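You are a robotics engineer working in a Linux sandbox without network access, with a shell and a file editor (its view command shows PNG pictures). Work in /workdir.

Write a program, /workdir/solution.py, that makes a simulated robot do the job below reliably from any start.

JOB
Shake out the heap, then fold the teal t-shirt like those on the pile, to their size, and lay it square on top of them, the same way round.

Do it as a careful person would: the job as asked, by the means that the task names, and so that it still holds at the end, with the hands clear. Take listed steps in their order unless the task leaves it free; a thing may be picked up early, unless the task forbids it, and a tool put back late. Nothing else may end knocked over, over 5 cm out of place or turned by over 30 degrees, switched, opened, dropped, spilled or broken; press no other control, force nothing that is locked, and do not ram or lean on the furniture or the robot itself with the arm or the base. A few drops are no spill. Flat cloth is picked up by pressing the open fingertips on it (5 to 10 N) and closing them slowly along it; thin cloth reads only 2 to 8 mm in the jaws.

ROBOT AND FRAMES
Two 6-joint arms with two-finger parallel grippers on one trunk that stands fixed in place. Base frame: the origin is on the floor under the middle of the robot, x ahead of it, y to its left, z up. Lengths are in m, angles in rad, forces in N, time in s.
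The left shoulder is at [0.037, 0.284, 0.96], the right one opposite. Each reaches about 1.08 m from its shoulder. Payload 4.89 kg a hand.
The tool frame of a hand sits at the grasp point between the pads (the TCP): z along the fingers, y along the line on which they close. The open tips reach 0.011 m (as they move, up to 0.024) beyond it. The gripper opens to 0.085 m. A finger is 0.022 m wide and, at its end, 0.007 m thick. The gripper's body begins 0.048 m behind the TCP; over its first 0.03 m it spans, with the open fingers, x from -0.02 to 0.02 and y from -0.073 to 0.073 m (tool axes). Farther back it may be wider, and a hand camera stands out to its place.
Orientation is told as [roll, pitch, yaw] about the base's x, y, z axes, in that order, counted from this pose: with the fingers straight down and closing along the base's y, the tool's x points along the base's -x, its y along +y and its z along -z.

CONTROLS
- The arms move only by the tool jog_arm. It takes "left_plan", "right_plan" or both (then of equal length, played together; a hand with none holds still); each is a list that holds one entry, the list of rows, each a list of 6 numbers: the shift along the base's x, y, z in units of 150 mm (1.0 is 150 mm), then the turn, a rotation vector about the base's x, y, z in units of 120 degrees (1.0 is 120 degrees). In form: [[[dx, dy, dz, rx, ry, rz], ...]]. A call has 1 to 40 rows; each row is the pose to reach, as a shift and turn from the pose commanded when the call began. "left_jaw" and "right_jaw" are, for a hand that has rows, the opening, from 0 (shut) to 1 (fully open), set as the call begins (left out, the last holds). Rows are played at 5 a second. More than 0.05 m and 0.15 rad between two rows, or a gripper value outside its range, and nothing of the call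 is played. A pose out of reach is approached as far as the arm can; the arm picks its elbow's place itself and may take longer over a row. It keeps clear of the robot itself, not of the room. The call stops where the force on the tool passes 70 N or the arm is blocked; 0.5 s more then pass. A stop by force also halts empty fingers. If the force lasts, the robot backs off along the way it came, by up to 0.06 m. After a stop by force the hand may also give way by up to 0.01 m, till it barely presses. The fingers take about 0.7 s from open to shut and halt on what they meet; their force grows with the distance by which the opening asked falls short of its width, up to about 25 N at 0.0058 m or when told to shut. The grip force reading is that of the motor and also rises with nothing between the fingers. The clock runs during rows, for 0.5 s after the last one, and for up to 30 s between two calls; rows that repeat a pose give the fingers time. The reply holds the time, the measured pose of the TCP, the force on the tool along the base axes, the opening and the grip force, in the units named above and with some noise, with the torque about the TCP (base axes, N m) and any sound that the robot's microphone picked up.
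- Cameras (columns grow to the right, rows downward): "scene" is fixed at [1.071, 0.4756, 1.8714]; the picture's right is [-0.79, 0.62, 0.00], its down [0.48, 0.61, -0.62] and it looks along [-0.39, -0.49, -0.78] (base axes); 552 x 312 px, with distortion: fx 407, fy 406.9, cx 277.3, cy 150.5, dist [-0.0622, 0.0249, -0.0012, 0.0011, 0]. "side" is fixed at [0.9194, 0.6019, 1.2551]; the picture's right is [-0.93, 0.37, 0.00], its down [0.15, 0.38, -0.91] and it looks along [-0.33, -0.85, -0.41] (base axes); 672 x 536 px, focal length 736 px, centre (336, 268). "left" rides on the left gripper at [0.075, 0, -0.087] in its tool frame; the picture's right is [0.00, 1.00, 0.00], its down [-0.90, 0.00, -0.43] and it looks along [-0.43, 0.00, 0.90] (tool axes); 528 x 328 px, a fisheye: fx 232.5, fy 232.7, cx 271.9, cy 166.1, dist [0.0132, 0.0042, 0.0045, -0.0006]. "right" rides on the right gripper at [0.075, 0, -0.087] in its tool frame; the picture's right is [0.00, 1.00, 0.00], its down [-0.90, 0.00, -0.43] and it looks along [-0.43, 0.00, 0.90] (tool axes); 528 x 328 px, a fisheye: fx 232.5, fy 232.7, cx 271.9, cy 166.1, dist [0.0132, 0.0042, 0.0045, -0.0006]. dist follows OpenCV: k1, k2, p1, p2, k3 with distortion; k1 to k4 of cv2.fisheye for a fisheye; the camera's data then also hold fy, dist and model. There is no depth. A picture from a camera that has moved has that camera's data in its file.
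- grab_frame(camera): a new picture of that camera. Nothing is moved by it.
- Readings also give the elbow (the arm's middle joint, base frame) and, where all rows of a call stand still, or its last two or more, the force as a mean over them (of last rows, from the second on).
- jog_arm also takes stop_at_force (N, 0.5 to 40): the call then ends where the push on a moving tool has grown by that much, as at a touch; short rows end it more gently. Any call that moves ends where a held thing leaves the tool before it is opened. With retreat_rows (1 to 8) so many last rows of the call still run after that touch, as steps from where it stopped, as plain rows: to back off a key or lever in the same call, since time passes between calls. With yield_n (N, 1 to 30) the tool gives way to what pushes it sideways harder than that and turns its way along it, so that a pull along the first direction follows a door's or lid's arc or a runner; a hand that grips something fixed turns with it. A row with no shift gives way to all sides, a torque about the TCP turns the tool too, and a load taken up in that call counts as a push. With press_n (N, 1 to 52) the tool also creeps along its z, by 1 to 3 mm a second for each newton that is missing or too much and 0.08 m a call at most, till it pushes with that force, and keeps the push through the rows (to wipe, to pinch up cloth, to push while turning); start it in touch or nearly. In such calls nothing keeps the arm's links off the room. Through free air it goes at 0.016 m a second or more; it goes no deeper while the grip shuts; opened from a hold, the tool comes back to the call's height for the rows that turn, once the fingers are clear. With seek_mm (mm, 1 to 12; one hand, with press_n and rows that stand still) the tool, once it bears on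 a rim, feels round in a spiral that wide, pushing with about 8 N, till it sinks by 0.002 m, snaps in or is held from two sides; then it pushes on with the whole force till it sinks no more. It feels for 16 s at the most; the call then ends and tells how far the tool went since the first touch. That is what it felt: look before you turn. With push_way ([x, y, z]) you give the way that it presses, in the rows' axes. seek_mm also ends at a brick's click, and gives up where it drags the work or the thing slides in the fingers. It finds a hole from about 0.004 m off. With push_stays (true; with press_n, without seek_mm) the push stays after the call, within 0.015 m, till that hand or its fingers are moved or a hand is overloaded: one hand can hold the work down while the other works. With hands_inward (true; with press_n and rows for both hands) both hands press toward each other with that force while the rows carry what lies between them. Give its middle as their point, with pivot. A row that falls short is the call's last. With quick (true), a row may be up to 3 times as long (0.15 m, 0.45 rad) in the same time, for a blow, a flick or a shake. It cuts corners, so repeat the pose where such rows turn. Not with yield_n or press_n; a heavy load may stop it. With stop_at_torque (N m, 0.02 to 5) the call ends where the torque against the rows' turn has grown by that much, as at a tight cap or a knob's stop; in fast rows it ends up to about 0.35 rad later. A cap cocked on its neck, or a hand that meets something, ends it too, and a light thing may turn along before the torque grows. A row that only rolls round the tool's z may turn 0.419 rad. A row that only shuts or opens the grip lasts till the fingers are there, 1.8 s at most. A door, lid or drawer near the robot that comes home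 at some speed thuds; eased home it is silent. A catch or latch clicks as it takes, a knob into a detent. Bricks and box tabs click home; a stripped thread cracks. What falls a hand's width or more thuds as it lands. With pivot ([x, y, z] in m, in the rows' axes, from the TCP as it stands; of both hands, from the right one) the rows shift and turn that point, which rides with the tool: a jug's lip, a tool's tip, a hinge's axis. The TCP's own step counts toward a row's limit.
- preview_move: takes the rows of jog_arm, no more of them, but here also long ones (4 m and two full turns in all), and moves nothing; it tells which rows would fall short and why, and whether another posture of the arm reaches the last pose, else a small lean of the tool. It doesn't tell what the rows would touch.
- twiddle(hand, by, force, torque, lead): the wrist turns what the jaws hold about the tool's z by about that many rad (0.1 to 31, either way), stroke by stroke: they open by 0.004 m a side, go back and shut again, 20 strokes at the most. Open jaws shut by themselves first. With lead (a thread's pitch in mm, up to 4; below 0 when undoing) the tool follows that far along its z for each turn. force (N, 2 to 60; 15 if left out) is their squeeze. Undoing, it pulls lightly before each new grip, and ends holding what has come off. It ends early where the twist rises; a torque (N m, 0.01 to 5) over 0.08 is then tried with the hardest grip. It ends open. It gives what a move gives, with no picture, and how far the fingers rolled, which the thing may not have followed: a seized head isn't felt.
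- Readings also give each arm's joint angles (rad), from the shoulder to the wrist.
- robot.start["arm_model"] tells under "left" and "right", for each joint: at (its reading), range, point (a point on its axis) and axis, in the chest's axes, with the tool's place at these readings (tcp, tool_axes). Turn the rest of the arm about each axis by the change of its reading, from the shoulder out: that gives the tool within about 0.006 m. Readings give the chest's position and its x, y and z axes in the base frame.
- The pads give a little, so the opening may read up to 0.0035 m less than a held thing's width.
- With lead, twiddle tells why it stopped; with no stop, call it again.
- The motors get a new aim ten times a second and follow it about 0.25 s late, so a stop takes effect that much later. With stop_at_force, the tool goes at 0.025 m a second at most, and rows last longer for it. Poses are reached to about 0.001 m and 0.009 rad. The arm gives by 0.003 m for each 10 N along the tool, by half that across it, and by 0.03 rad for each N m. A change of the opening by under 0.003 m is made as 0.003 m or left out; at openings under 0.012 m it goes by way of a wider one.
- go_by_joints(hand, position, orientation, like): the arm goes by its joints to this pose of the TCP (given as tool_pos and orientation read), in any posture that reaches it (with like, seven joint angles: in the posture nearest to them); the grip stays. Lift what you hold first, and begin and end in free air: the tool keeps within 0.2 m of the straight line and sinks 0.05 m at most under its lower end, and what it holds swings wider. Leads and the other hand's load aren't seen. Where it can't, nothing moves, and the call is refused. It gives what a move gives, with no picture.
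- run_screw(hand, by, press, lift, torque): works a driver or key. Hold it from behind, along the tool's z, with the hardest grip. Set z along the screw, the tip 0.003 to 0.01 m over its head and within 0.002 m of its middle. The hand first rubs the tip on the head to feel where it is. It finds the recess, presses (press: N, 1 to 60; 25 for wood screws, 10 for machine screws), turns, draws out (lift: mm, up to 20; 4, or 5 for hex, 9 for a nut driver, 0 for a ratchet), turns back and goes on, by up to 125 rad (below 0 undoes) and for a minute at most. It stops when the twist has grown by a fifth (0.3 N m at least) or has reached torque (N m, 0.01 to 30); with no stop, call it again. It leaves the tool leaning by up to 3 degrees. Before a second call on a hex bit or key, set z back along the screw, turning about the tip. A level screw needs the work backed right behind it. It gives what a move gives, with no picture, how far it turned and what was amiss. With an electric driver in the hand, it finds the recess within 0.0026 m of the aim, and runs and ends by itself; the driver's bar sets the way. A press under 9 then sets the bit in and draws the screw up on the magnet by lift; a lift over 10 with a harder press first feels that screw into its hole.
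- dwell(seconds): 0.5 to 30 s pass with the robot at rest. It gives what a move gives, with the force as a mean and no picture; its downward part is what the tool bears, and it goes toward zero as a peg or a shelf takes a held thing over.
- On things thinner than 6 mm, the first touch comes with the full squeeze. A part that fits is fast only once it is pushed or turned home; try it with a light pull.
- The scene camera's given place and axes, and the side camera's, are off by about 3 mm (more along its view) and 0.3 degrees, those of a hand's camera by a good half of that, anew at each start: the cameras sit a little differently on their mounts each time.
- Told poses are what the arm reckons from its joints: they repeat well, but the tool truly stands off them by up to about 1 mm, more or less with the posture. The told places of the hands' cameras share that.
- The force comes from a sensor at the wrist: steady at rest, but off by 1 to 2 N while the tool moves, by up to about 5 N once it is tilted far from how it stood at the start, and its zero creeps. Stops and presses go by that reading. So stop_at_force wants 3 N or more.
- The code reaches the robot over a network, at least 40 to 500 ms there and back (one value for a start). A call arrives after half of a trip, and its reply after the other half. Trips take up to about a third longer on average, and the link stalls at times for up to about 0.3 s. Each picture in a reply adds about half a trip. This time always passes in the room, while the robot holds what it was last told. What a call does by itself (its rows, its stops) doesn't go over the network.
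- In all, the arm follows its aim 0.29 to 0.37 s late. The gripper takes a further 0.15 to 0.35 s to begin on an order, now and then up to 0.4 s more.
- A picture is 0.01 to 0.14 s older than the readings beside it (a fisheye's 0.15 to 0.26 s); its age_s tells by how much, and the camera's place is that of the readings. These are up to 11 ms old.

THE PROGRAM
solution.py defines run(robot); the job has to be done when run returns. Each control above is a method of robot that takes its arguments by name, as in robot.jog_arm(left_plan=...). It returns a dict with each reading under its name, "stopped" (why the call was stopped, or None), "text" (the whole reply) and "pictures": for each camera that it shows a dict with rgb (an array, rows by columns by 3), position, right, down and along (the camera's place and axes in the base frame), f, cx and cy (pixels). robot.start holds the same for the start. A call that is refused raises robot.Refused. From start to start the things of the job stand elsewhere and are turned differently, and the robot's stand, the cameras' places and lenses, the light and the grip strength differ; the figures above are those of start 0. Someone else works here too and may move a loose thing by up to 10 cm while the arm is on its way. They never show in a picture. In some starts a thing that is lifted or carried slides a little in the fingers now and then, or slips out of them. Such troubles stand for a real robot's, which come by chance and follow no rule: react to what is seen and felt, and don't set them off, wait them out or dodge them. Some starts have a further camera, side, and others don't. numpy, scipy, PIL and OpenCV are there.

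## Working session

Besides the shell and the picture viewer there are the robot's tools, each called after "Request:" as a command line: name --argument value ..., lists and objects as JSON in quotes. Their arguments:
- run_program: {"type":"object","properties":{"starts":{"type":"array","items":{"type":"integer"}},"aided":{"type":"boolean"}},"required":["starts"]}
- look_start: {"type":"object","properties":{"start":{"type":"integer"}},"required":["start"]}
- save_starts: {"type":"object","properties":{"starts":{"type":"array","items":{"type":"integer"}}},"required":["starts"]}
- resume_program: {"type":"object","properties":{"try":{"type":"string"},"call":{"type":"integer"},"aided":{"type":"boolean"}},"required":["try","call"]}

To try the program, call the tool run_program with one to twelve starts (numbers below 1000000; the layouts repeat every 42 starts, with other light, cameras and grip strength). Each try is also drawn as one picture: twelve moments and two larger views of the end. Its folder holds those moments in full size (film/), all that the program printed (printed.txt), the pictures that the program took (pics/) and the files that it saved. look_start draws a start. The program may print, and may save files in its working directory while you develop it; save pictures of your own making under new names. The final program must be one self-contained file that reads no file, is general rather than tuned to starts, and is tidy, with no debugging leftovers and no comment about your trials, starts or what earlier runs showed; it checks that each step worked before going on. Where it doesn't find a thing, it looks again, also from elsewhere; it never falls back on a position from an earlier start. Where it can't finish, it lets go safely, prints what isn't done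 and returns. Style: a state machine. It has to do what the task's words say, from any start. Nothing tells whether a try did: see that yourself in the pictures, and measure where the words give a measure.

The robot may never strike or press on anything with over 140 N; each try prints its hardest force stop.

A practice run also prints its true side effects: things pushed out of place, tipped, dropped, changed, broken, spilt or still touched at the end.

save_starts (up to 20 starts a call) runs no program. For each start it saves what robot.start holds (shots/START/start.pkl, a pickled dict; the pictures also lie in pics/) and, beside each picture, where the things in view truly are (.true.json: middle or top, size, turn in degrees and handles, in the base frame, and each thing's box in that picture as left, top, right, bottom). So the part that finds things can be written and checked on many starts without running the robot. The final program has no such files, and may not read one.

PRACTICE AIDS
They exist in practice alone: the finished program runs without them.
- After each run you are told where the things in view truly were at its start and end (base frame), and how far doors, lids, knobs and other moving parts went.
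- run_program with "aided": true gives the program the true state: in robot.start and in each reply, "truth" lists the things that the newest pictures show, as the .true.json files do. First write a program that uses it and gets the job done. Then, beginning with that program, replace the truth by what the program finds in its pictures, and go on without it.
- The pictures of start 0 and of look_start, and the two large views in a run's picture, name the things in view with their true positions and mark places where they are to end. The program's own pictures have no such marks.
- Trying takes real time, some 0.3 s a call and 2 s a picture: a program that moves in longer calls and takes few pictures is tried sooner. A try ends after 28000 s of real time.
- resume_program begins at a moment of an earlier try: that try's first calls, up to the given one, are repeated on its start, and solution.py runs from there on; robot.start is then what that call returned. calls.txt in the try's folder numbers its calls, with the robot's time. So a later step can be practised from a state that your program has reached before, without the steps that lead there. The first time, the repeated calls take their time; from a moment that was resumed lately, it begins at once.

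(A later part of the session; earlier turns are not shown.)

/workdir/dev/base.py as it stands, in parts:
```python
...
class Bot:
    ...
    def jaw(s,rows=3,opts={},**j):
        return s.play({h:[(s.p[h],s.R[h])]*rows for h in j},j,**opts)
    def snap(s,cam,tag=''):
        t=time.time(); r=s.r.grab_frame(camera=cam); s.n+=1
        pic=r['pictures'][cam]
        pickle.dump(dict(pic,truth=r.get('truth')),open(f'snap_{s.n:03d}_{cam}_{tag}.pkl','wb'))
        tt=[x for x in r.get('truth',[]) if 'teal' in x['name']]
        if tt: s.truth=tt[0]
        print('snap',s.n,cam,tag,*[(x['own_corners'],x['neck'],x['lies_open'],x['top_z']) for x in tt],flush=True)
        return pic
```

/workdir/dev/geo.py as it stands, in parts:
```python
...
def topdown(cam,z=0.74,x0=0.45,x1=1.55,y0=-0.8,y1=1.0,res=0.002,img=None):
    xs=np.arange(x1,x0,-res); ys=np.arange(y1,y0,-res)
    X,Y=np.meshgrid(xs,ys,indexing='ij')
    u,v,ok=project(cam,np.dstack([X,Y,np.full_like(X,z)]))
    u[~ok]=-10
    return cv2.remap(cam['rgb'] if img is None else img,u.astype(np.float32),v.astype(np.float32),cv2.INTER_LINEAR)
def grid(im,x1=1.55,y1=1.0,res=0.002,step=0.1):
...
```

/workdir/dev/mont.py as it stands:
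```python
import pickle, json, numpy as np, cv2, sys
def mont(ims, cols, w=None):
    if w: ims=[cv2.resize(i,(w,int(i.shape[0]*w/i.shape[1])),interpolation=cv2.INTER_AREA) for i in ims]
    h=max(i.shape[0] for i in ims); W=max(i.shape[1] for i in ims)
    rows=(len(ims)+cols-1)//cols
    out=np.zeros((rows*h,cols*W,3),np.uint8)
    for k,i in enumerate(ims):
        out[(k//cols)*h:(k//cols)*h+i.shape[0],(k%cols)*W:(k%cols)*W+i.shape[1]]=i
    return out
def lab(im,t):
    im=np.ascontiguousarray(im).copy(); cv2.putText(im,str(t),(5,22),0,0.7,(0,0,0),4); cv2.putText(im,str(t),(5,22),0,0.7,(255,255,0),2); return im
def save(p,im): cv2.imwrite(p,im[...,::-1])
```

Request:
run_program --starts '[0,1,2]' --aided true

```text
start 0: the program ran to its end; ended at 31 s after 16 calls; force stops 0; side effects: none; picture: runs/005_start0/film.png
truly, at the start (base frame, m): teal t-shirt middle [0.796, -0.017, 0.77], its own corners (two of the hem, then the upper outer ends) [[0.725, -0.025, 0.742], [0.78, -0.019, 0.741], [0.832, -0.119, 0.741], [0.736, 0.058, 0.741]], the middle of its top edge [0.883, -0.044, 0.744], 20% lying open; folded orange t-shirt middle [0.897, -0.364, 0.771], turned -96.0 degrees; folded blue t-shirt middle [0.907, -0.367, 0.75], turned -99.0 degrees
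truly, at the end (base frame, m): teal t-shirt middle [0.823, 0.311, 0.755], its own corners (two of the hem, then the upper outer ends) [[0.743, 0.363, 0.749], [0.668, 0.292, 0.767], [0.667, 0.234, 0.742], [0.969, 0.364, 0.761]], the middle of its top edge [0.794, 0.371, 0.742], 34% lying open
.837, -0.111, 0.741], [0.735, 0.062, 0.741]], [0.885, -0.043, 0.744], 0.21, 0.807)
jog t=13.9 real=122.6 stop=None err={'left': 0.0057, 'right': 0.0058} ('left', [0.5476, 0.266, 1.2467], 0.0079, [0.9, -18.7, -0.9]) ('right', [0.548, -0.0254, 1.247], 0.0052, [-0.7, 18.8, -0.2])
snap 3 side up ([[0.507, 0.11, 1.11], [0.537, 0.028, 1.116], [0.551, -0.031, 1.214], [0.548, 0.286, 1.213]], [0.567, 0.15, 1.073], 0.21, 1.252)
jog t=16.1 real=53.0 stop=None err={'left': 0.0065, 'right': 0.0066} ('left', [0.5476, 0.3247, 1.2471], 0.0079, [1.2, -21.8, 0.5]) ('right', [0.5482, -0.0846, 1.2467], 0.0065, [-1.0, 23.1, -0.6])
snap 4 scene wide ([[0.502, 0.246, 1.018], [0.505, 0.13, 1.024], [0.565, -0.059, 1.213], [0.548, 0.344, 1.2]], [0.57, 0.139, 1.12], 0.2, 1.243)
jog t=18.1 real=43.4 stop=stopped in row 3 (right hand): the held thing left the tool; the commanded pose is now the measured one err={'left': 0.0601, 'right': 0.0594} ('left', [0.5486, 0.331, 1.1873], 0.0059, [-0.2, 0.4, 0.0]) ('right', [0.5499, -0.0908, 1.1876], 0.0, [-1.1, 0.2, -0.4])
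t: 18.1
left_tool_pos: [0.5486, 0.331, 1.1873]
left_orientation: [0.009, 0.0, 0.004]
left_contact_force: [-0.2, 0.4, 0.0]
left_torque: [-0.07, -0.04, 0.0]
left_grip_width: 0.0059
left_finger_force: 17.9
left_joint angles: [-0.089, -0.024, 0.0, 1.482, 1.459, 1.58, -0.084]
left_elbow: [0.0499, 0.412, 1.3849]
right_tool_pos: [0.5499, -0.0908, 1.1876]
right_orientation: [0.0, 0.0, 0.0]
right_contact_f
snap 5 scene shaken ([[0.475, 0.361, 0.944], [0.459, 0.321, 0.87], [0.589, 0.236, 0.851], [0.547, 0.357, 1.151]], [0.566, 0.381, 0.965], 0.13, 1.173)
jog t=23.7 real=113.6 stop=None err={'left': 0.0029, 'right': 0.0005} ('left', [0.9508, 0.3247, 0.7778], 0.0059, [-1.5, 1.4, 7.0]) ('right', [0.9497, -0.0852, 0.7753], 0.0, [-1.6, -0.1, 0.0])
jog t=26.6 real=46.4 stop=None err={'left': 0.0048, 'right': 0.0001} ('left', [0.951, 0.3243, 0.7796], 0.0508, [0.3, 1.9, 0.2]) ('right', [0.9499, -0.0849, 0.775], 0.0517, [-1.7, -0.3, 0.4])
jog t=30.5 real=24.5 stop=None err={'left': 0.0011, 'right': 0.0002} ('left', [0.6804, 0.2001, 1.249], 0.0848, [-0.3, 0.2, -0.1]) ('right', [0.6799, -0.1502, 1.2499], 0.0851, [-0.3, -0.2, 0.1])
snap 6 left laid ([[0.743, 0.363, 0.749], [0.668, 0.292, 0.767], [0.667, 0.234, 0.742], [0.969, 0.364, 0.761]], [0.794, 0.371, 0.742], 0.34, 0.797)
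snap 7 right laid ([[0.743, 0.363, 0.749], [0.668, 0.292, 0.767], [0.667, 0.234, 0.742], [0.969, 0.364, 0.761]], [0.794, 0.371, 0.742], 0.34, 0.797)
wall 1798333578.9573174

start 1: the program ran to its end; ended at 49 s after 21 calls; force stops 0; side effects: none; picture: runs/005_start1/film.png
truly, at the start (base frame, m): teal t-shirt middle [0.778, -0.043, 0.77], its own corners (two of the hem, then the upper outer ends) [[0.849, -0.035, 0.742], [0.794, -0.041, 0.741], [0.742, 0.059, 0.741], [0.838, -0.118, 0.741]], the middle of its top edge [0.691, -0.016, 0.744], 20% lying open; folded orange t-shirt middle [0.819, -0.297, 0.771], turned -119.0 degrees
truly, at the end (base frame, m): teal t-shirt middle [0.893, 0.155, 0.747], its own corners (two of the hem, then the upper outer ends) [[1.013, -0.083, 0.749], [0.875, 0.092, 0.742], [0.972, 0.351, 0.748], [0.707, 0.016, 0.748]], the middle of its top edge [0.759, 0.276, 0.746], 64% lying open
1.2969], 0.0032, [-0.1, 0.0, -1.1])
snap 2 right shaken ([[0.537, 0.142, 0.83], [0.498, 0.186, 0.981], [0.489, 0.152, 1.263], [0.434, 0.131, 0.83]], [0.513, 0.176, 1.046], 0.09, 1.286)
jog t=22.9 real=90.7 stop=None err={'left': 0.0039, 'right': 0.0004} ('left', [0.7189, 0.5505, 0.8963], 0.0032, [0.7, 0.1, -0.8]) ('right', [0.6797, -0.0997, 1.1501], 0.0853, [-0.4, 0.1, -0.2])
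snap 3 right line ([[0.694, 0.19, 0.742], [0.765, 0.387, 0.774], [0.714, 0.551, 0.861], [0.695, 0.284, 0.742]], [0.711, 0.434, 0.786], 0.26, 0.89)
jog t=26.6 real=45.5 stop=None err={'right': 0.0005} ('right', [0.694, 0.2023, 0.7703], 0.0472, [0.0, 0.0, 1.2])
jog t=28.3 real=30.9 stop=None err={'right': 0.0034} ('right', [0.6945, 0.202, 0.7666], 0.0476, [-0.5, -0.3, 5.7])
jog t=30.3 real=35.3 stop=None err={'right': 0.0024} ('right', [0.6947, 0.2028, 0.7689], 0.0036, [-1.1, 0.6, 7.0])
jog t=32.6 real=41.3 stop=None err={'left': 0.1996, 'right': 0.4156} ('left', [0.6488, 0.4004, 1.0963], 0.0032, [0.4, 0.1, -0.6]) ('right', [0.6928, 0.2005, 0.9786], 0.0032, [-0.2, 0.6, -0.8])
jog t=35.6 real=40.0 stop=None err={'left': 0.0039, 'right': 0.0032} ('left', [0.649, 0.3562, 1.0953], 0.0036, [1.6, -10.7, -3.1]) ('right', [0.6915, -0.1174, 0.9799], 0.0032, [-1.4, 11.1, 2.3])
jog t=38.0 real=41.0 stop=None err={'left': 0.0036, 'right': 0.0032} ('left', [0.649, 0.3566, 1.095], 0.0036, [1.3, -11.0, -3.6]) ('right', [0.6917, -0.1174, 0.9802], 0.0032, [-1.4, 11.1, 2.3])
snap 4 scene shaken ([[0.69, -0.12, 0.951], [0.706, 0.1, 0.898], [0.646, 0.354, 1.059], [0.686, 0.071, 0.741]], [0.662, 0.297, 0.85], 0.17, 1.085)
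jog t=42.7 real=61.6 stop=None err={'left': 0.0027, 'right': 0.0019} ('left', [0.9503, 0.3523, 0.7754], 0.0032, [-1.4, -2.8, 1.4]) ('right', [0.9487, -0.114, 0.776], 0.0032, [-2.2, 5.7, 0.7])
jog t=44.8 real=21.2 stop=None err={'left': 0.003, 'right': 0.0015} ('left', [0.9501, 0.352, 0.7749], 0.0512, [-0.8, 2.3, -0.3]) ('right', [0.9493, -0.1137, 0.7752], 0.0508, [-1.8, 0.2, 0.8])
jog t=48.5 real=19.3 stop=None err={'left': 0.0004, 'right': 0.0008} ('left', [0.6801, 0.1997, 1.2497], 0.0853, [0.0, -0.4, -0.5]) ('right', [0.6794, -0.1503, 1.2495], 0.0853, [-0.5, 0.0, -0.1])
snap 5 left laid ([[1.013, -0.083, 0.749], [0.875, 0.092, 0.742], [0.972, 0.351, 0.748], [0.707, 0.016, 0.748]], [0.759, 0.276, 0.746], 0.64, 0.787)
snap 6 right laid ([[1.013, -0.083, 0.749], [0.875, 0.092, 0.742], [0.972, 0.351, 0.748], [0.707, 0.016, 0.748]], [0.759, 0.276, 0.746], 0.64, 0.787)
wall 1798333703.5736551

start 2: the program ran to its end; ended at 31 s after 16 calls; force stops 1, the hardest at 70 N; side effects: none; picture: runs/005_start2/film.png
truly, at the start (base frame, m): teal t-shirt middle [0.796, -0.017, 0.77], its own corners (two of the hem, then the upper outer ends) [[0.725, -0.025, 0.742], [0.78, -0.019, 0.741], [0.832, -0.119, 0.741], [0.736, 0.058, 0.741]], the middle of its top edge [0.883, -0.044, 0.744], 20% lying open
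truly, at the end (base frame, m): teal t-shirt middle [0.859, 0.104, 0.751], its own corners (two of the hem, then the upper outer ends) [[0.852, 0.012, 0.744], [0.9, -0.062, 0.753], [0.659, 0.031, 0.741], [0.953, 0.294, 0.757]], the middle of its top edge [0.775, 0.232, 0.742], 59% lying open
49, 0.744], 0.21, 0.809)
jog t=15.7 real=88.7 stop=None err={'left': 0.0114, 'right': 0.0112} ('left', [0.5476, 0.2594, 1.2466], 0.0099, [-2.9, -39.0, -0.6]) ('right', [0.5488, -0.0192, 1.2472], 0.0031, [3.1, 39.3, -0.5])
snap 3 side up ([[0.498, 0.043, 1.124], [0.545, -0.045, 1.109], [0.593, 0.15, 0.975], [0.538, 0.271, 1.215]], [0.59, 0.267, 1.049], 0.22, 1.243)
jog t=17.1 real=34.8 stop=stopped in row 4 (left hand): the force on the tool passed its limit at 70 N (the readings are from after the stop); the commanded pose is now the measured one err={'left': 0.007, 'right': 0.0018} ('left', [0.5467, 0.3234, 1.2487], 0.0037, [0.0, -5.2, 0.6]) ('right', [0.5473, -0.0891, 1.2478], 0.0024, [0.4, 4.1, -0.1])
t: 17.1
left_tool_pos: [0.5467, 0.3234, 1.2487]
left_orientation: [-0.05, 0.002, 0.002]
left_contact_force: [0.0, -5.2, 0.6]
left_mean force: [0.38, -34.74, 2.83]
left_torque: [-0.11, 0.02, 0.01]
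left_grip_width: 0.0037
left_finger_force: 8.8
left_joint angles: [-0.105, -0.003, 0.0, 1.3, 1.29, 1.52, -0.101]
left_elbow: [0.0591, 0.4129, 1.385]
right_tool_pos: [0.5473, -0.0891, 1.2478]
right_orienta
snap 4 scene wide ([[0.5, 0.022, 1.128], [0.532, -0.063, 1.14], [0.591, 0.023, 0.925], [0.523, 0.33, 1.194]], [0.596, 0.237, 1.009], 0.25, 1.238)
jog t=19.6 real=37.5 stop=None err={'left': 0.0036, 'right': 0.0037} ('left', [0.5493, 0.3247, 1.2466], 0.0037, [0.5, -5.6, -0.4]) ('right', [0.5494, -0.0885, 1.2448], 0.0024, [0.9, 5.9, -0.8])
snap 5 scene shaken ([[0.518, 0.025, 1.127], [0.541, -0.051, 1.14], [0.735, 0.035, 0.988], [0.521, 0.331, 1.191]], [0.654, 0.252, 1.027], 0.41, 1.24)
jog t=24.8 real=66.5 stop=None err={'left': 0.0011, 'right': 0.0025} ('left', [0.9509, 0.3249, 0.7757], 0.0037, [-0.5, -4.5, -1.2]) ('right', [0.9508, -0.0835, 0.7769], 0.0024, [-1.4, 5.9, 2.1])
jog t=27.3 real=41.5 stop=None err={'left': 0.0005, 'right': 0.0021} ('left', [0.9503, 0.3253, 0.7748], 0.0513, [-0.2, 0.5, -1.5]) ('right', [0.9502, -0.0832, 0.7761], 0.0517, [-2.0, 0.8, 1.8])
jog t=31.0 real=22.7 stop=None err={'left': 0.001, 'right': 0.0021} ('left', [0.6807, 0.2006, 1.2495], 0.0853, [0.4, 0.0, 0.2]) ('right', [0.6806, -0.1518, 1.2491], 0.0853, [0.1, 0.1, 0.8])
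snap 6 left laid ([[0.852, 0.012, 0.744], [0.9, -0.062, 0.753], [0.659, 0.031, 0.741], [0.953, 0.294, 0.757]], [0.775, 0.232, 0.742], 0.59, 0.79)
snap 7 right laid ([[0.852, 0.012, 0.744], [0.9, -0.062, 0.753], [0.659, 0.031, 0.741], [0.953, 0.294, 0.757]], [0.775, 0.232, 0.742], 0.59, 0.79)
wall 1798333514.392428
```

```bash
cd /workdir; ls runs; for d in $(ls -d runs/* | tail -3); do echo $d; cut -c1-230 $d/printed.txt | grep -E "^(jog|snap|wall|Trace)"; done
```

```text
004_start0
005_start0
005_start1
005_start2
runs/005_start0
wall 1798332976.9531443
jog t=3.6 real=19.6 stop=None err={'left': 0.0017, 'right': 0.0005} ('left', [0.7442, 0.0485, 0.7715], 0.0475, [0.5, 0.4, 4.2]) ('right', [0.8279, -0.1079, 0.7704], 0.0472, [-0.2, 0.2, 1.0])
jog t=5.6 real=49.4 stop=None err={'left': 0.0008, 'right': 0.0028} ('left', [0.7439, 0.0488, 0.7707], 0.0475, [0.2, 0.4, 5.6]) ('right', [0.8277, -0.1072, 0.7673], 0.0475, [-0.5, -0.4, 5.5])
jog t=8.5 real=89.1 stop=None err={'left': 0.0022, 'right': 0.0021} ('left', [0.7446, 0.0477, 0.7725], 0.0085, [0.7, -1.1, 7.8]) ('right', [0.8279, -0.1069, 0.7694], 0.0036, [0.5, 1.5, 6.9])
snap 1 side pinch ([[0.722, -0.032, 0.742], [0.785, -0.03, 0.741], [0.837, -0.111, 0.741], [0.735, 0.062, 0.741]], [0.885, -0.043, 0.744], 0.21, 0.807)
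snap 2 left pinch ([[0.722, -0.032, 0.742], [0.785, -0.03, 0.741], [0.837, -0.111, 0.741], [0.735, 0.062, 0.741]], [0.885, -0.043, 0.744], 0.21, 0.807)
jog t=13.9 real=122.6 stop=None err={'left': 0.0057, 'right': 0.0058} ('left', [0.5476, 0.266, 1.2467], 0.0079, [0.9, -18.7, -0.9]) ('right', [0.548, -0.0254, 1.247], 0.0052, [-0.7, 18.8, -0.2])
snap 3 side up ([[0.507, 0.11, 1.11], [0.537, 0.028, 1.116], [0.551, -0.031, 1.214], [0.548, 0.286, 1.213]], [0.567, 0.15, 1.073], 0.21, 1.252)
jog t=16.1 real=53.0 stop=None err={'left': 0.0065, 'right': 0.0066} ('left', [0.5476, 0.3247, 1.2471], 0.0079, [1.2, -21.8, 0.5]) ('right', [0.5482, -0.0846, 1.2467], 0.0065, [-1.0, 23.1, -0.6])
snap 4 scene wide ([[0.502, 0.246, 1.018], [0.505, 0.13, 1.024], [0.565, -0.059, 1.213], [0.548, 0.344, 1.2]], [0.57, 0.139, 1.12], 0.2, 1.243)
jog t=18.1 real=43.4 stop=stopped in row 3 (right hand): the held thing left the tool; the commanded pose is now the measured one err={'left': 0.0601, 'right': 0.0594} ('left', [0.5486, 0.331, 1.1873], 0.0059, [-0.2, 0.4, 0.0]) ('
snap 5 scene shaken ([[0.475, 0.361, 0.944], [0.459, 0.321, 0.87], [0.589, 0.236, 0.851], [0.547, 0.357, 1.151]], [0.566, 0.381, 0.965], 0.13, 1.173)
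jog t=23.7 real=113.6 stop=None err={'left': 0.0029, 'right': 0.0005} ('left', [0.9508, 0.3247, 0.7778], 0.0059, [-1.5, 1.4, 7.0]) ('right', [0.9497, -0.0852, 0.7753], 0.0, [-1.6, -0.1, 0.0])
jog t=26.6 real=46.4 stop=None err={'left': 0.0048, 'right': 0.0001} ('left', [0.951, 0.3243, 0.7796], 0.0508, [0.3, 1.9, 0.2]) ('right', [0.9499, -0.0849, 0.775], 0.0517, [-1.7, -0.3, 0.4])
jog t=30.5 real=24.5 stop=None err={'left': 0.0011, 'right': 0.0002} ('left', [0.6804, 0.2001, 1.249], 0.0848, [-0.3, 0.2, -0.1]) ('right', [0.6799, -0.1502, 1.2499], 0.0851, [-0.3, -0.2, 0.1])
snap 6 left laid ([[0.743, 0.363, 0.749], [0.668, 0.292, 0.767], [0.667, 0.234, 0.742], [0.969, 0.364, 0.761]], [0.794, 0.371, 0.742], 0.34, 0.797)
snap 7 right laid ([[0.743, 0.363, 0.749], [0.668, 0.292, 0.767], [0.667, 0.234, 0.742], [0.969, 0.364, 0.761]], [0.794, 0.371, 0.742], 0.34, 0.797)
wall 1798333578.9573174
runs/005_start1
wall 1798332976.9719493
jog t=2.5 real=13.5 stop=None err={'left': 0.0005} ('left', [0.746, 0.0476, 0.7705], 0.0472, [0.1, 0.0, 2.1])
jog t=4.2 real=34.3 stop=None err={'left': 0.0023} ('left', [0.7464, 0.0471, 0.7678], 0.0476, [-0.3, 0.2, 6.1])
jog t=10.2 real=135.1 stop=None err={'left': 0.0021} ('left', [0.747, 0.0475, 0.7698], 0.0036, [-1.0, 0.5, 7.8])
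jog t=14.1 real=70.2 stop=None err={'left': 0.0042, 'right': 0.0009} ('left', [0.4984, 0.1508, 1.2962], 0.0032, [0.5, -0.1, -0.8]) ('right', [0.5496, -0.2994, 1.1494], 0.0853, [-0.3, 0.0, 0.0])
snap 1 right up ([[0.516, 0.161, 0.831], [0.485, 0.187, 0.983], [0.488, 0.153, 1.263], [0.413, 0.144, 0.835]], [0.504, 0.179, 1.046], 0.09, 1.285)
jog t=16.6 real=32.0 stop=None err={'left': 0.0035} ('left', [0.4984, 0.1505, 1.2969], 0.0032, [-0.1, 0.0, -1.1])
snap 2 right shaken ([[0.537, 0.142, 0.83], [0.498, 0.186, 0.981], [0.489, 0.152, 1.263], [0.434, 0.131, 0.83]], [0.513, 0.176, 1.046], 0.09, 1.286)
jog t=22.9 real=90.7 stop=None err={'left': 0.0039, 'right': 0.0004} ('left', [0.7189, 0.5505, 0.8963], 0.0032, [0.7, 0.1, -0.8]) ('right', [0.6797, -0.0997, 1.1501], 0.0853, [-0.4, 0.1, -0.2])
snap 3 right line ([[0.694, 0.19, 0.742], [0.765, 0.387, 0.774], [0.714, 0.551, 0.861], [0.695, 0.284, 0.742]], [0.711, 0.434, 0.786], 0.26, 0.89)
jog t=26.6 real=45.5 stop=None err={'right': 0.0005} ('right', [0.694, 0.2023, 0.7703], 0.0472, [0.0, 0.0, 1.2])
jog t=28.3 real=30.9 stop=None err={'right': 0.0034} ('right', [0.6945, 0.202, 0.7666], 0.0476, [-0.5, -0.3, 5.7])
jog t=30.3 real=35.3 stop=None err={'right': 0.0024} ('right', [0.6947, 0.2028, 0.7689], 0.0036, [-1.1, 0.6, 7.0])
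jog t=32.6 real=41.3 stop=None err={'left': 0.1996, 'right': 0.4156} ('left', [0.6488, 0.4004, 1.0963], 0.0032, [0.4, 0.1, -0.6]) ('right', [0.6928, 0.2005, 0.9786], 0.0032, [-0.2, 0.6, -0.8])
jog t=35.6 real=40.0 stop=None err={'left': 0.0039, 'right': 0.0032} ('left', [0.649, 0.3562, 1.0953], 0.0036, [1.6, -10.7, -3.1]) ('right', [0.6915, -0.1174, 0.9799], 0.0032, [-1.4, 11.1, 2.3])
jog t=38.0 real=41.0 stop=None err={'left': 0.0036, 'right': 0.0032} ('left', [0.649, 0.3566, 1.095], 0.0036, [1.3, -11.0, -3.6]) ('right', [0.6917, -0.1174, 0.9802], 0.0032, [-1.4, 11.1, 2.3])
snap 4 scene shaken ([[0.69, -0.12, 0.951], [0.706, 0.1, 0.898], [0.646, 0.354, 1.059], [0.686, 0.071, 0.741]], [0.662, 0.297, 0.85], 0.17, 1.085)
jog t=42.7 real=61.6 stop=None err={'left': 0.0027, 'right': 0.0019} ('left', [0.9503, 0.3523, 0.7754], 0.0032, [-1.4, -2.8, 1.4]) ('right', [0.9487, -0.114, 0.776], 0.0032, [-2.2, 5.7, 0.7])
jog t=44.8 real=21.2 stop=None err={'left': 0.003, 'right': 0.0015} ('left', [0.9501, 0.352, 0.7749], 0.0512, [-0.8, 2.3, -0.3]) ('right', [0.9493, -0.1137, 0.7752], 0.0508, [-1.8, 0.2, 0.8])
jog t=48.5 real=19.3 stop=None err={'left': 0.0004, 'right': 0.0008} ('left', [0.6801, 0.1997, 1.2497], 0.0853, [0.0, -0.4, -0.5]) ('right', [0.6794, -0.1503, 1.2495], 0.0853, [-0.5, 0.0, -0.1])
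snap 5 left laid ([[1.013, -0.083, 0.749], [0.875, 0.092, 0.742], [0.972, 0.351, 0.748], [0.707, 0.016, 0.748]], [0.759, 0.276, 0.746], 0.64, 0.787)
snap 6 right laid ([[1.013, -0.083, 0.749], [0.875, 0.092, 0.742], [0.972, 0.351, 0.748], [0.707, 0.016, 0.748]], [0.759, 0.276, 0.746], 0.64, 0.787)
wall 1798333703.5736551
runs/005_start2
wall 1798332976.986292
jog t=3.8 real=23.3 stop=None err={'left': 0.0012, 'right': 0.0005} ('left', [0.7419, 0.0502, 0.7712], 0.0476, [0.5, -0.1, 3.3]) ('right', [0.8251, -0.0999, 0.7704], 0.0476, [-0.4, -0.1, 2.7])
jog t=5.5 real=39.8 stop=None err={'left': 0.0006, 'right': 0.0018} ('left', [0.7425, 0.0497, 0.7698], 0.0476, [0.1, 0.3, 6.1]) ('right', [0.8255, -0.0996, 0.7683], 0.0476, [-1.4, -0.3, 5.3])
jog t=11.3 real=162.4 stop=None err={'left': 0.0014, 'right': 0.0013} ('left', [0.7424, 0.0495, 0.7712], 0.0068, [-0.5, -1.0, 6.9]) ('right', [0.8252, -0.0996, 0.7696], 0.0027, [1.0, 0.2, 6.9])
snap 1 side pinch ([[0.723, -0.03, 0.742], [0.785, -0.029, 0.741], [0.832, -0.128, 0.742], [0.735, 0.061, 0.747]], [0.887, -0.049, 0.744], 0.21, 0.809)
snap 2 left pinch ([[0.723, -0.03, 0.742], [0.785, -0.029, 0.741], [0.832, -0.128, 0.742], [0.735, 0.061, 0.747]], [0.887, -0.049, 0.744], 0.21, 0.809)
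jog t=15.7 real=88.7 stop=None err={'left': 0.0114, 'right': 0.0112} ('left', [0.5476, 0.2594, 1.2466], 0.0099, [-2.9, -39.0, -0.6]) ('right', [0.5488, -0.0192, 1.2472], 0.0031, [3.1, 39.3, -0.5])
snap 3 side up ([[0.498, 0.043, 1.124], [0.545, -0.045, 1.109], [0.593, 0.15, 0.975], [0.538, 0.271, 1.215]], [0.59, 0.267, 1.049], 0.22, 1.243)
jog t=17.1 real=34.8 stop=stopped in row 4 (left hand): the force on the tool passed its limit at 70 N (the readings are from after the stop); the commanded pose is now the measured one err={'left': 0.007, 'right': 0.0018} ('left'
snap 4 scene wide ([[0.5, 0.022, 1.128], [0.532, -0.063, 1.14], [0.591, 0.023, 0.925], [0.523, 0.33, 1.194]], [0.596, 0.237, 1.009], 0.25, 1.238)
jog t=19.6 real=37.5 stop=None err={'left': 0.0036, 'right': 0.0037} ('left', [0.5493, 0.3247, 1.2466], 0.0037, [0.5, -5.6, -0.4]) ('right', [0.5494, -0.0885, 1.2448], 0.0024, [0.9, 5.9, -0.8])
snap 5 scene shaken ([[0.518, 0.025, 1.127], [0.541, -0.051, 1.14], [0.735, 0.035, 0.988], [0.521, 0.331, 1.191]], [0.654, 0.252, 1.027], 0.41, 1.24)
jog t=24.8 real=66.5 stop=None err={'left': 0.0011, 'right': 0.0025} ('left', [0.9509, 0.3249, 0.7757], 0.0037, [-0.5, -4.5, -1.2]) ('right', [0.9508, -0.0835, 0.7769], 0.0024, [-1.4, 5.9, 2.1])
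jog t=27.3 real=41.5 stop=None err={'left': 0.0005, 'right': 0.0021} ('left', [0.9503, 0.3253, 0.7748], 0.0513, [-0.2, 0.5, -1.5]) ('right', [0.9502, -0.0832, 0.7761], 0.0517, [-2.0, 0.8, 1.8])
jog t=31.0 real=22.7 stop=None err={'left': 0.001, 'right': 0.0021} ('left', [0.6807, 0.2006, 1.2495], 0.0853, [0.4, 0.0, 0.2]) ('right', [0.6806, -0.1518, 1.2491], 0.0853, [0.1, 0.1, 0.8])
snap 6 left laid ([[0.852, 0.012, 0.744], [0.9, -0.062, 0.753], [0.659, 0.031, 0.741], [0.953, 0.294, 0.757]], [0.775, 0.232, 0.742], 0.59, 0.79)
snap 7 right laid ([[0.852, 0.012, 0.744], [0.9, -0.062, 0.753], [0.659, 0.031, 0.741], [0.953, 0.294, 0.757]], [0.775, 0.232, 0.742], 0.59, 0.79)
wall 1798333514.392428
```

```bash
cd /workdir; cat > dev/show.py <<'E'
import sys,glob; sys.path.insert(0,'dev')
from mont import *; from geo import *
def td(P,res=0.002,x1=1.15,x0=0.5,y0=-0.25,y1=0.65):
    im=grid(topdown(P,0.742,x0,x1,y0,y1,res),x1,y1,res)
    for t in P.get('truth') or []:
        if 'teal' in t['name']:
            for k,c in enumerate(t['own_corners']+[t['neck']]):
                q=(int((y1-c[1])/res),int((x1-c[0])/res)); cv2.circle(im,q,3,(255,0,0),-1); cv2.putText(im,'hHsSn'[k],q,0,0.6,(255,0,0),2)
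    return im
def L(f): return pickle.load(open(f,'rb'))
E
python3 - <<'E'
exec(open('dev/show.py').read())
ims=[]
for f in ['005_start0/snap_006*','005_start1/snap_005*','005_start2/snap_006*']: ims.append(td(L(glob.glob('runs/'+f)[0]),0.0015))
for f in ['005_start1/snap_002*','005_start1/snap_003*','005_start1/snap_004*','005_start0/snap_001*','005_start0/snap_002*','005_start0/snap_003*']: 
    i=L(glob.glob('runs/'+f)[0])['rgb']; ims.append(cv2.resize(i,None,fx=min(600/i.shape[1],433/i.shape[0]),fy=min(600/i.shape[1],433/i.shape[0])))
save('view/t.png',mont(ims,3))
E
```

```text
(no output)
```

View /workdir/view/t.png

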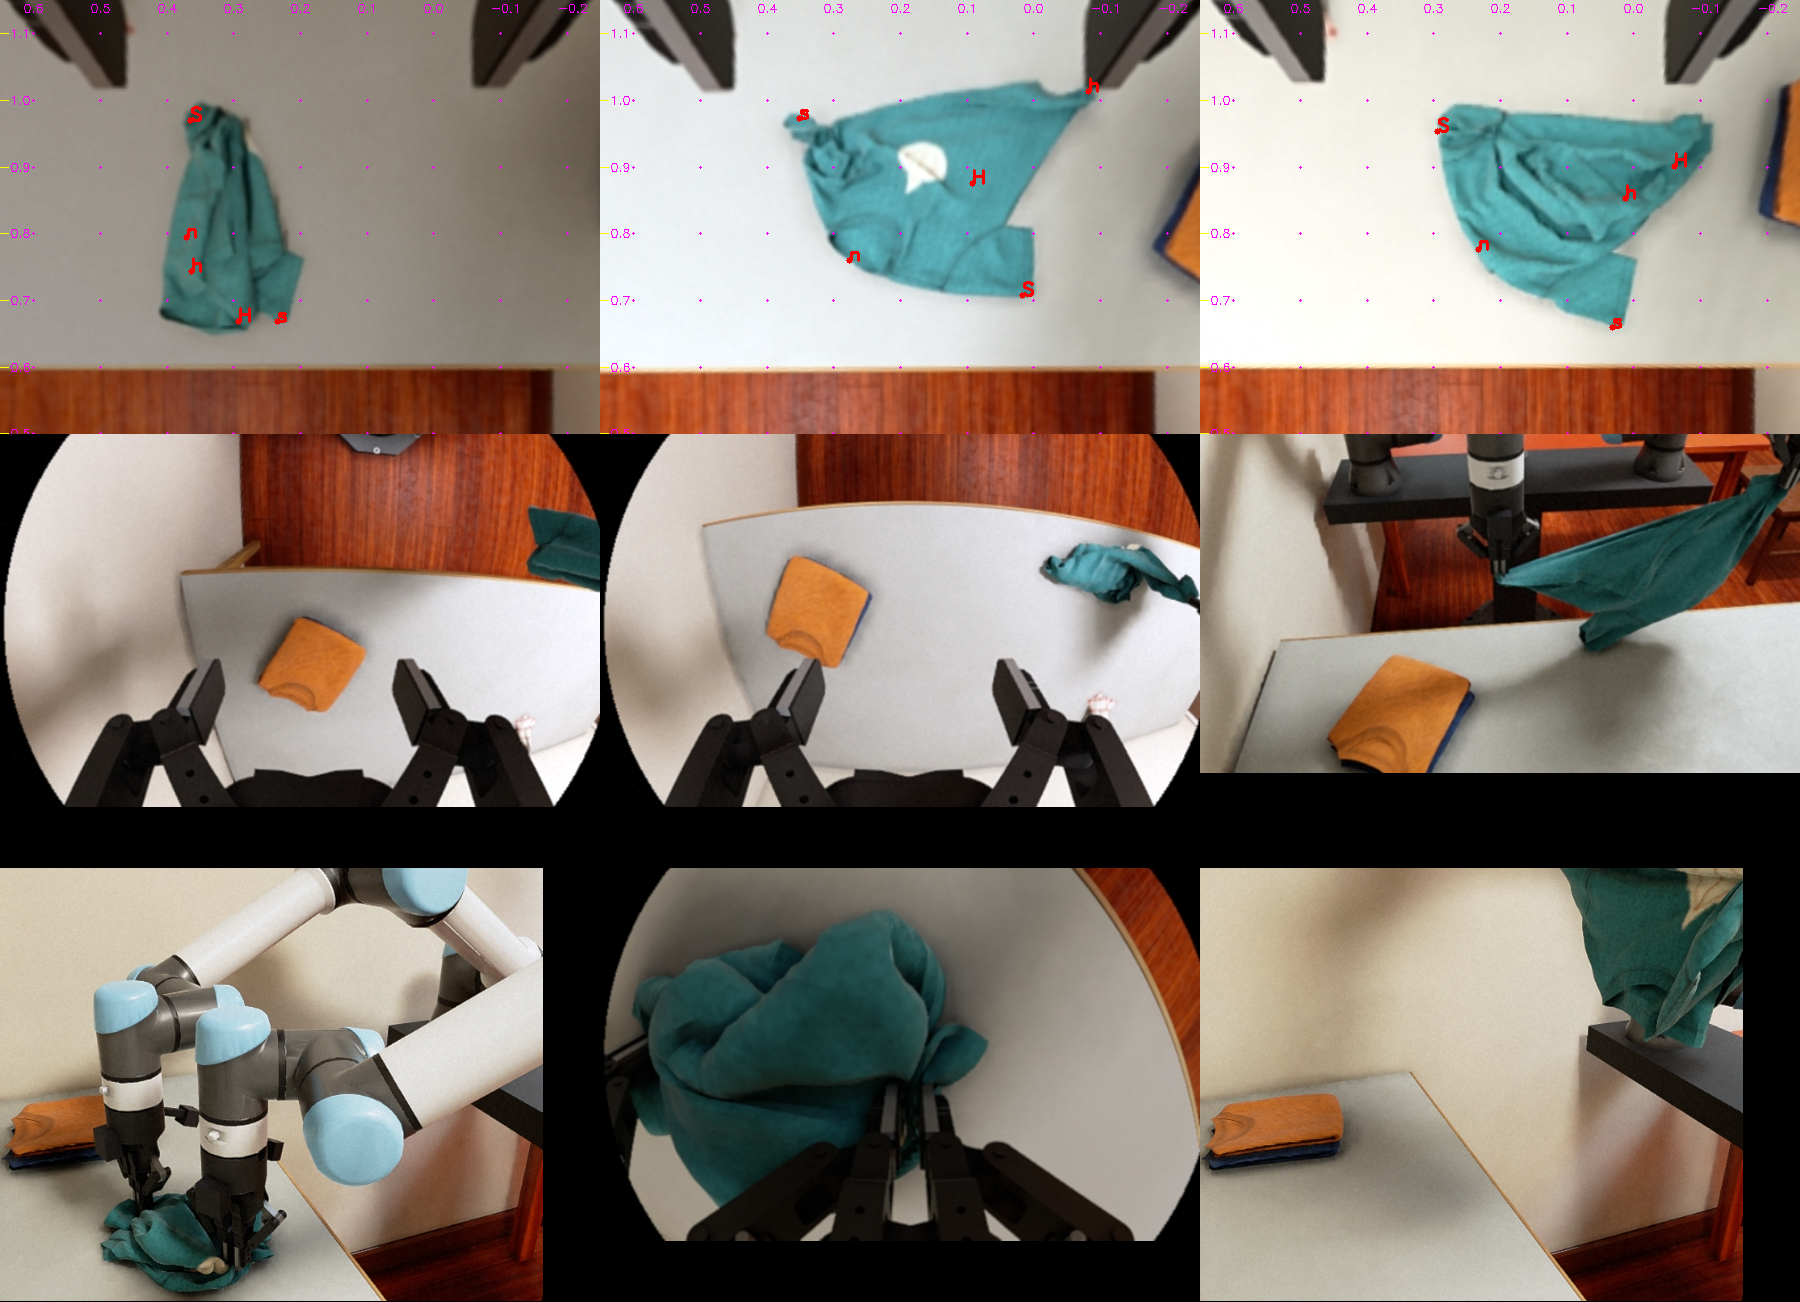

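```bash
cd /workdir; cat > dev/rig.py <<'E'
import math
import numpy as np
import cv2
from scipy.spatial.transform import Rotation as Rot

HANDS = ("left", "right")
SIDE = {"left": 1.0, "right": -1.0}
UP = np.array([0.0, 0.0, 1.0])
DOWN = np.diag([-1.0, 1.0, -1.0])
TIP = 0.024
SPARE = 0.012


def unit(v):
    v = np.asarray(v, float)
    return v / (np.linalg.norm(v) + 1e-12)


def heading(v):
    return math.atan2(v[1], v[0])


def way(angle):
    return np.array([math.cos(angle), math.sin(angle)])


def across(v):
    return np.array([-v[1], v[0]])


def turn(axis, angle):
    return Rot.from_rotvec(unit(axis) * angle).as_matrix()


def lean(toward, angle):
    """Rotation that swings fingers pointing down toward a level direction."""
    return turn([toward[1], -toward[0], 0.0], angle)


def upright(yaw=0.0):
    return turn(UP, yaw) @ DOWN


class Arm:
    def __init__(self, hand, start):
        model = start["arm_model"][hand]
        self.side = SIDE[hand]
        self.base = np.array(start["chest position"]) + model["point"][0]

    def joints(self, tip, z):
        """Wrist and elbow points for fingertip places and finger directions (arrays of 3-vectors)."""
        wrist = tip - (0.242 + TIP) * z
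        d = wrist - self.base
        head = np.arctan2(d[..., 1], d[..., 0]) + self.side * np.arcsin(np.minimum(1, 0.134 / np.hypot(d[..., 0], d[..., 1])))
        zero = np.zeros_like(head)
        ahead = np.stack([np.cos(head), np.sin(head), zero], -1)
        normal = np.stack([-np.sin(head), np.cos(head), zero], -1)
        link = np.cross(z, normal)
        inner = wrist - 0.1 * link / np.linalg.norm(link, axis=-1, keepdims=True)
        outer = inner + self.side * 0.134 * normal
        v = outer - self.base
        span = np.linalg.norm(v, axis=-1)
        rise = np.arctan2(v[..., 2], (v * ahead).sum(-1)) + np.arccos(np.clip((0.425 ** 2 + span ** 2 - 0.392 ** 2) / (0.85 * span), -1, 1))
        elbow = self.base + 0.425 * (np.cos(rise)[..., None] * ahead + np.sin(rise)[..., None] * UP)
        return 0.817 - span, np.stack([elbow, outer, inner, wrist, tip - 0.06 * z], -2)

    def spare(self, tip, R):
        return float(self.joints(np.asarray(tip, float), R[:, 2])[0])

    def within_reach(self, tips, turns):
        """Leans each pose outward by as little as brings it within reach."""
        out = tips - self.base
        axis = np.stack([out[:, 1], -out[:, 0], 0 * out[:, 0]], -1)
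        axis /= np.linalg.norm(axis, axis=1, keepdims=True)
        z = turns.as_matrix()[:, :, 2]
        angles = np.linspace(0, 1.1, 45)[:, None, None]
        zs = z * np.cos(angles) + np.cross(axis, z) * np.sin(angles) + axis * (axis * z).sum(1, keepdims=True) * (1 - np.cos(angles))
        spare = np.where(zs[..., 2] < -0.35, self.joints(tips, zs)[0], -1.0)
        spare[0] = self.joints(tips, z)[0]
        best = np.argmax(np.minimum(spare, SPARE), axis=0)
        return Rot.from_rotvec(axis * angles[best, 0]) * turns

    def pinch_pose(self, tip, closing, least=0.0):
        """Turn of a hand whose fingertips stand level at a point and close as nearly as can be along a line."""
        out = unit((tip - self.base)[:2])
        best = None
        for twist in np.radians([0, 15, -15, 30, -30, 45, -45, 60, -60, 75, -75, 90]):
            toward = way(heading(closing) + twist + math.pi / 2)
            toward = toward if toward @ out > 0 else -toward
            for angle in np.arange(least, 0.85, 0.07):
                R = lean(toward, angle) @ upright(heading(toward))
                if self.spare(tip, R) > SPARE + 0.003:
                    cost = abs(twist) + 0.8 * angle
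                    if best is None or cost < best[0]:
                        best = (cost, R)
                    break
            if best and best[0] <= abs(twist) + 0.8 * least:
                break
        return best


class Rig:
    def __init__(self, robot):
        self.robot = robot
        self.last = robot.start
        self.arm = {h: Arm(h, robot.start) for h in HANDS}
        self.tip, self.R = {}, {}
        self.sync(HANDS)

    def measured(self, hand):
        R = Rot.from_euler("xyz", self.last[hand + "_orientation"]).as_matrix() @ DOWN
        return np.array(self.last[hand + "_tool_pos"]) + TIP * R[:, 2], R

    def sync(self, hands):
        for h in hands:
            self.tip[h], self.R[h] = self.measured(h)

    def width(self, hand):
        return self.last[hand + "_grip_width"]

    def force(self, hand):
        return np.array(self.last[hand + "_contact_force"])

    def play(self, rows, jaw=None, **options):
        """Plays rows of (fingertip, turn) for each hand; False if the robot stopped short."""
        count = len(next(iter(rows.values())))
        for first in range(0, count, 40):
            args = dict(options)
            for h, path in rows.items():
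                part = path[first:first + 40]
                tcp = self.tip[h] - TIP * self.R[h][:, 2]
                args[h + "_plan"] = [[np.r_[(p - TIP * R[:, 2] - tcp) / 0.15,
                                            Rot.from_matrix(R @ self.R[h].T).as_rotvec() / math.radians(120)].tolist()
                                      for p, R in part]]
                if jaw and h in jaw:
                    args[h + "_jaw"] = float(np.clip(jaw[h] / 0.085, 0, 1))
                self.tip[h], self.R[h] = part[-1]
            self.last = self.robot.jog_arm(**args)
            astray = [h for h in rows if np.linalg.norm(self.measured(h)[0] - self.tip[h]) > 0.012]
            self.trace(rows, args, astray)
            self.sync(rows if self.last["stopped"] or "press_n" in options else astray)
            if self.last["stopped"] or (astray and "press_n" not in options):
                return False
        return True

    def trace(self, rows, args, astray):
        pass

    def route(self, goals, step, spin):
        """Rows through waypoints (fingertip, turn); None keeps the last value."""
        poses = {}
        for h, points in goals.items():
            tips, turns = [self.tip[h]], [self.R[h]]
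            for p, R in points:
                tips.append(tips[-1] if p is None else np.asarray(p, float))
                turns.append(turns[-1] if R is None else R)
            tips, turns = np.array(tips), Rot.from_matrix(np.array(turns))
            share = np.linspace(0, 1, 13)[1:]
            leg = np.repeat(np.arange(len(points)), len(share))
            share = np.tile(share, len(points))[:, None]
            dense = tips[leg] + (tips[leg + 1] - tips[leg]) * share
            swing = (turns[1:] * turns[:-1].inv()).as_rotvec()
            turned = self.arm[h].within_reach(dense, Rot.from_rotvec(swing[leg] * share) * turns[leg])
            poses[h] = (np.vstack([tips[:1], dense]), Rot.concatenate([turns[:1], turned]))
        effort = 1e-6
        for tips, turns in poses.values():
            tcp = tips - TIP * turns.as_matrix()[:, :, 2]
            effort = np.maximum(effort, np.maximum(np.linalg.norm(np.diff(tcp, axis=0), axis=1) / step,
                                                   (turns[1:] * turns[:-1].inv()).magnitude() / spin))
        clock = np.r_[0, np.cumsum(effort)]
        marks = clock[::12] if len(clock) <= 61 else clock[[0, -1]]
        ticks = np.concatenate([np.linspace(a, b, math.ceil(b - a - 1e-3) + 1)[1:] for a, b in zip(marks, marks[1:])])
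        at = np.interp(ticks if len(ticks) else clock[-1:], clock, np.arange(len(clock)))
        i = np.minimum(at.astype(int), len(clock) - 2)
        share = (at - i)[:, None]
        rows = {}
        for h, (tips, turns) in poses.items():
            swing = (turns[i + 1] * turns[i].inv()).as_rotvec()
            rows[h] = list(zip(tips[i] + (tips[i + 1] - tips[i]) * share, (Rot.from_rotvec(swing * share) * turns[i]).as_matrix()))
        return rows

    def move(self, goals, jaw=None, step=0.047, hold=0, **options):
        rows = self.route(goals, step, 0.14)
        return self.play({h: r + r[-1:] * hold for h, r in rows.items()}, jaw, **options)

    def stand(self, hands, rows, jaw=None, **options):
        return self.play({h: [(self.tip[h], self.R[h])] * rows for h in hands}, jaw, **options)

    def picture(self, camera):
        return self.robot.grab_frame(camera=camera)["pictures"][camera]
E
cat > dev/dbg.py <<'E'
import pickle, time, traceback
_T0=time.time(); _LOG=open('log.txt','w')
def log(*a):
    with np.printoptions(precision=3,suppress=True): print(*a,file=_LOG,flush=True)
_N=[0,0]
def _trace(self,rows,args,astray):
    _N[1]+=1; r=self.last
    log(f"  #{_N[1]} t={r['t']:.1f} real={time.time()-_T0:.0f} n={len(args[next(iter(rows))+'_plan'][0])}",*[k for k in args if k[-4:] not in('plan',)],*[f"{h[0]}:{np.round(self.measured(h)[0],3)} w={r[h+'_grip_width']*1000:.1f} F={r[h+'_contact_force']}" for h in rows],('ASTRAY',astray,[self.tip[h] for h in astray]) if astray else '',('STOP '+r['stopped'][:90]) if r['stopped'] else '')
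Rig.trace=_trace
def _picture(self,camera,tag=''):
    r=self.robot.grab_frame(camera=camera); pic=r['pictures'][camera]; _N[0]+=1; _N[1]+=1
    pickle.dump(dict(pic,truth=r.get('truth'),tips={h:self.measured(h) for h in HANDS},t=r['t']),open(f"snap_{_N[0]:03d}_{camera}_{tag or getattr(self,'tag','')}.pkl",'wb'))
    for x in r.get('truth') or []:
        if 'teal' in x['name']: self.truth=x; log('  snap',_N[0],camera,tag,x['own_corners'],x['neck'],x['lies_open'],x['top_z']); break
    else: log('  snap',_N[0],camera,tag or getattr(self,'tag',''))
    for x in r.get('truth') or []:
        if 'orange' in x['name']: self.pile=x
    return pic
Rig.picture=_picture
E
cat > dev/seg.py <<'E'
def teal(rgb):
    im=cv2.GaussianBlur(rgb.astype(np.float32),(0,0),0.8)
    r,g,b=im[...,0],im[...,1],im[...,2]
    return ((g-r)/(g+r+20)>0.14)&(g>0.78*b)&(g>25)
E
python3 - <<'E'
exec(open('dev/show.py').read()); exec(open('dev/seg.py').read())
S=[pickle.load(open(f'shots/{i}/start.pkl','rb')) for i in range(46)]
# colour statistics of shirt / table in hand cameras, and table edges
for i in range(0,46,3):
    p=S[i]['pictures']['left']; t=topdown(p,0.74,0.5,1.0,-0.2,0.5,0.002).astype(float)
    tab=np.median(t[100:180,20:100].reshape(-1,3),0); m=teal(t.astype(np.uint8)); c=t[m]
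    sat=(t[...,0]-t[...,2])/(t.sum(-1)+1)
    ex=[1.0-0.002*np.argmax(sat[150:,k]>0.12)-0.3 for k in (30,150,300)]
    n=c/tab; print(i,tab,np.median(c,0),np.round(np.percentile((n[:,1]-n[:,0])/(n[:,1]+n[:,0]),[5,50,95]),2),np.round(np.percentile(n[:,2]/n[:,1],[5,50,95]),2),np.round(ex,3))
E
```

```text
0 [168. 161. 153.] [42. 80. 76.] [0.22 0.33 0.43] [0.97 1.   1.02] [0.602 0.602 0.604]
3 [253. 253. 251.] [ 77. 146. 154.] [0.19 0.32 0.41] [1.04 1.06 1.08] [0.596 0.598 0.6  ]
6 [236. 230. 218.] [ 71. 127. 119.] [0.2  0.29 0.39] [0.94 0.99 1.  ] [0.596 0.6   0.6  ]
9 [202. 197. 191.] [42. 82. 80.] [0.2  0.33 0.44] [0.95 1.   1.03] [0.594 0.598 0.6  ]
12 [254. 254. 254.] [125. 212. 203.] [0.17 0.27 0.34] [0.93 0.96 1.01] [0.596 0.596 0.602]
15 [208. 207. 204.] [ 56. 109. 107.] [0.2  0.32 0.41] [0.97 1.   1.02] [0.598 0.6   0.604]
18 [206. 202. 198.] [ 68. 130. 133.] [0.21 0.32 0.37] [1.02 1.04 1.06] [0.596 0.598 0.6  ]
21 [225. 227. 221.] [ 66. 128. 129.] [0.18 0.32 0.43] [0.99 1.03 1.06] [0.598 0.602 0.604]
24 [212. 213. 205.] [ 51.  102.  102.5] [0.19 0.33 0.44] [0.97 1.04 1.07] [0.594 0.596 0.6  ]
27 [209. 207. 207.] [32. 69. 68.] [0.2  0.38 0.52] [0.95 1.   1.06] [0.598 0.6   0.602]
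30 [216. 217. 208.] [ 70.  134.  132.5] [0.2  0.31 0.38] [1.   1.03 1.04] [0.598 0.6   0.602]
33 [229. 210. 196.] [ 58. 107. 109.] [0.24 0.35 0.43] [1.01 1.09 1.14] [0.598 0.6   0.6  ]
36 [222. 225. 221.] [ 82. 146. 147.] [0.17 0.29 0.37] [1.01 1.03 1.06] [0.592 0.596 0.596]
39 [251. 251. 243.] [ 74. 138. 136.] [0.18 0.31 0.41] [0.99 1.03 1.04] [0.596 0.598 0.598]
42 [240. 241. 230.] [ 92. 173. 168.] [0.19 0.3  0.33] [0.97 1.02 1.07] [0.596 0.598 0.6  ]
45 [254. 249. 240.] [ 92. 157. 155.] [0.19 0.28 0.35] [1.   1.03 1.07] [0.6   0.602 0.602]
```

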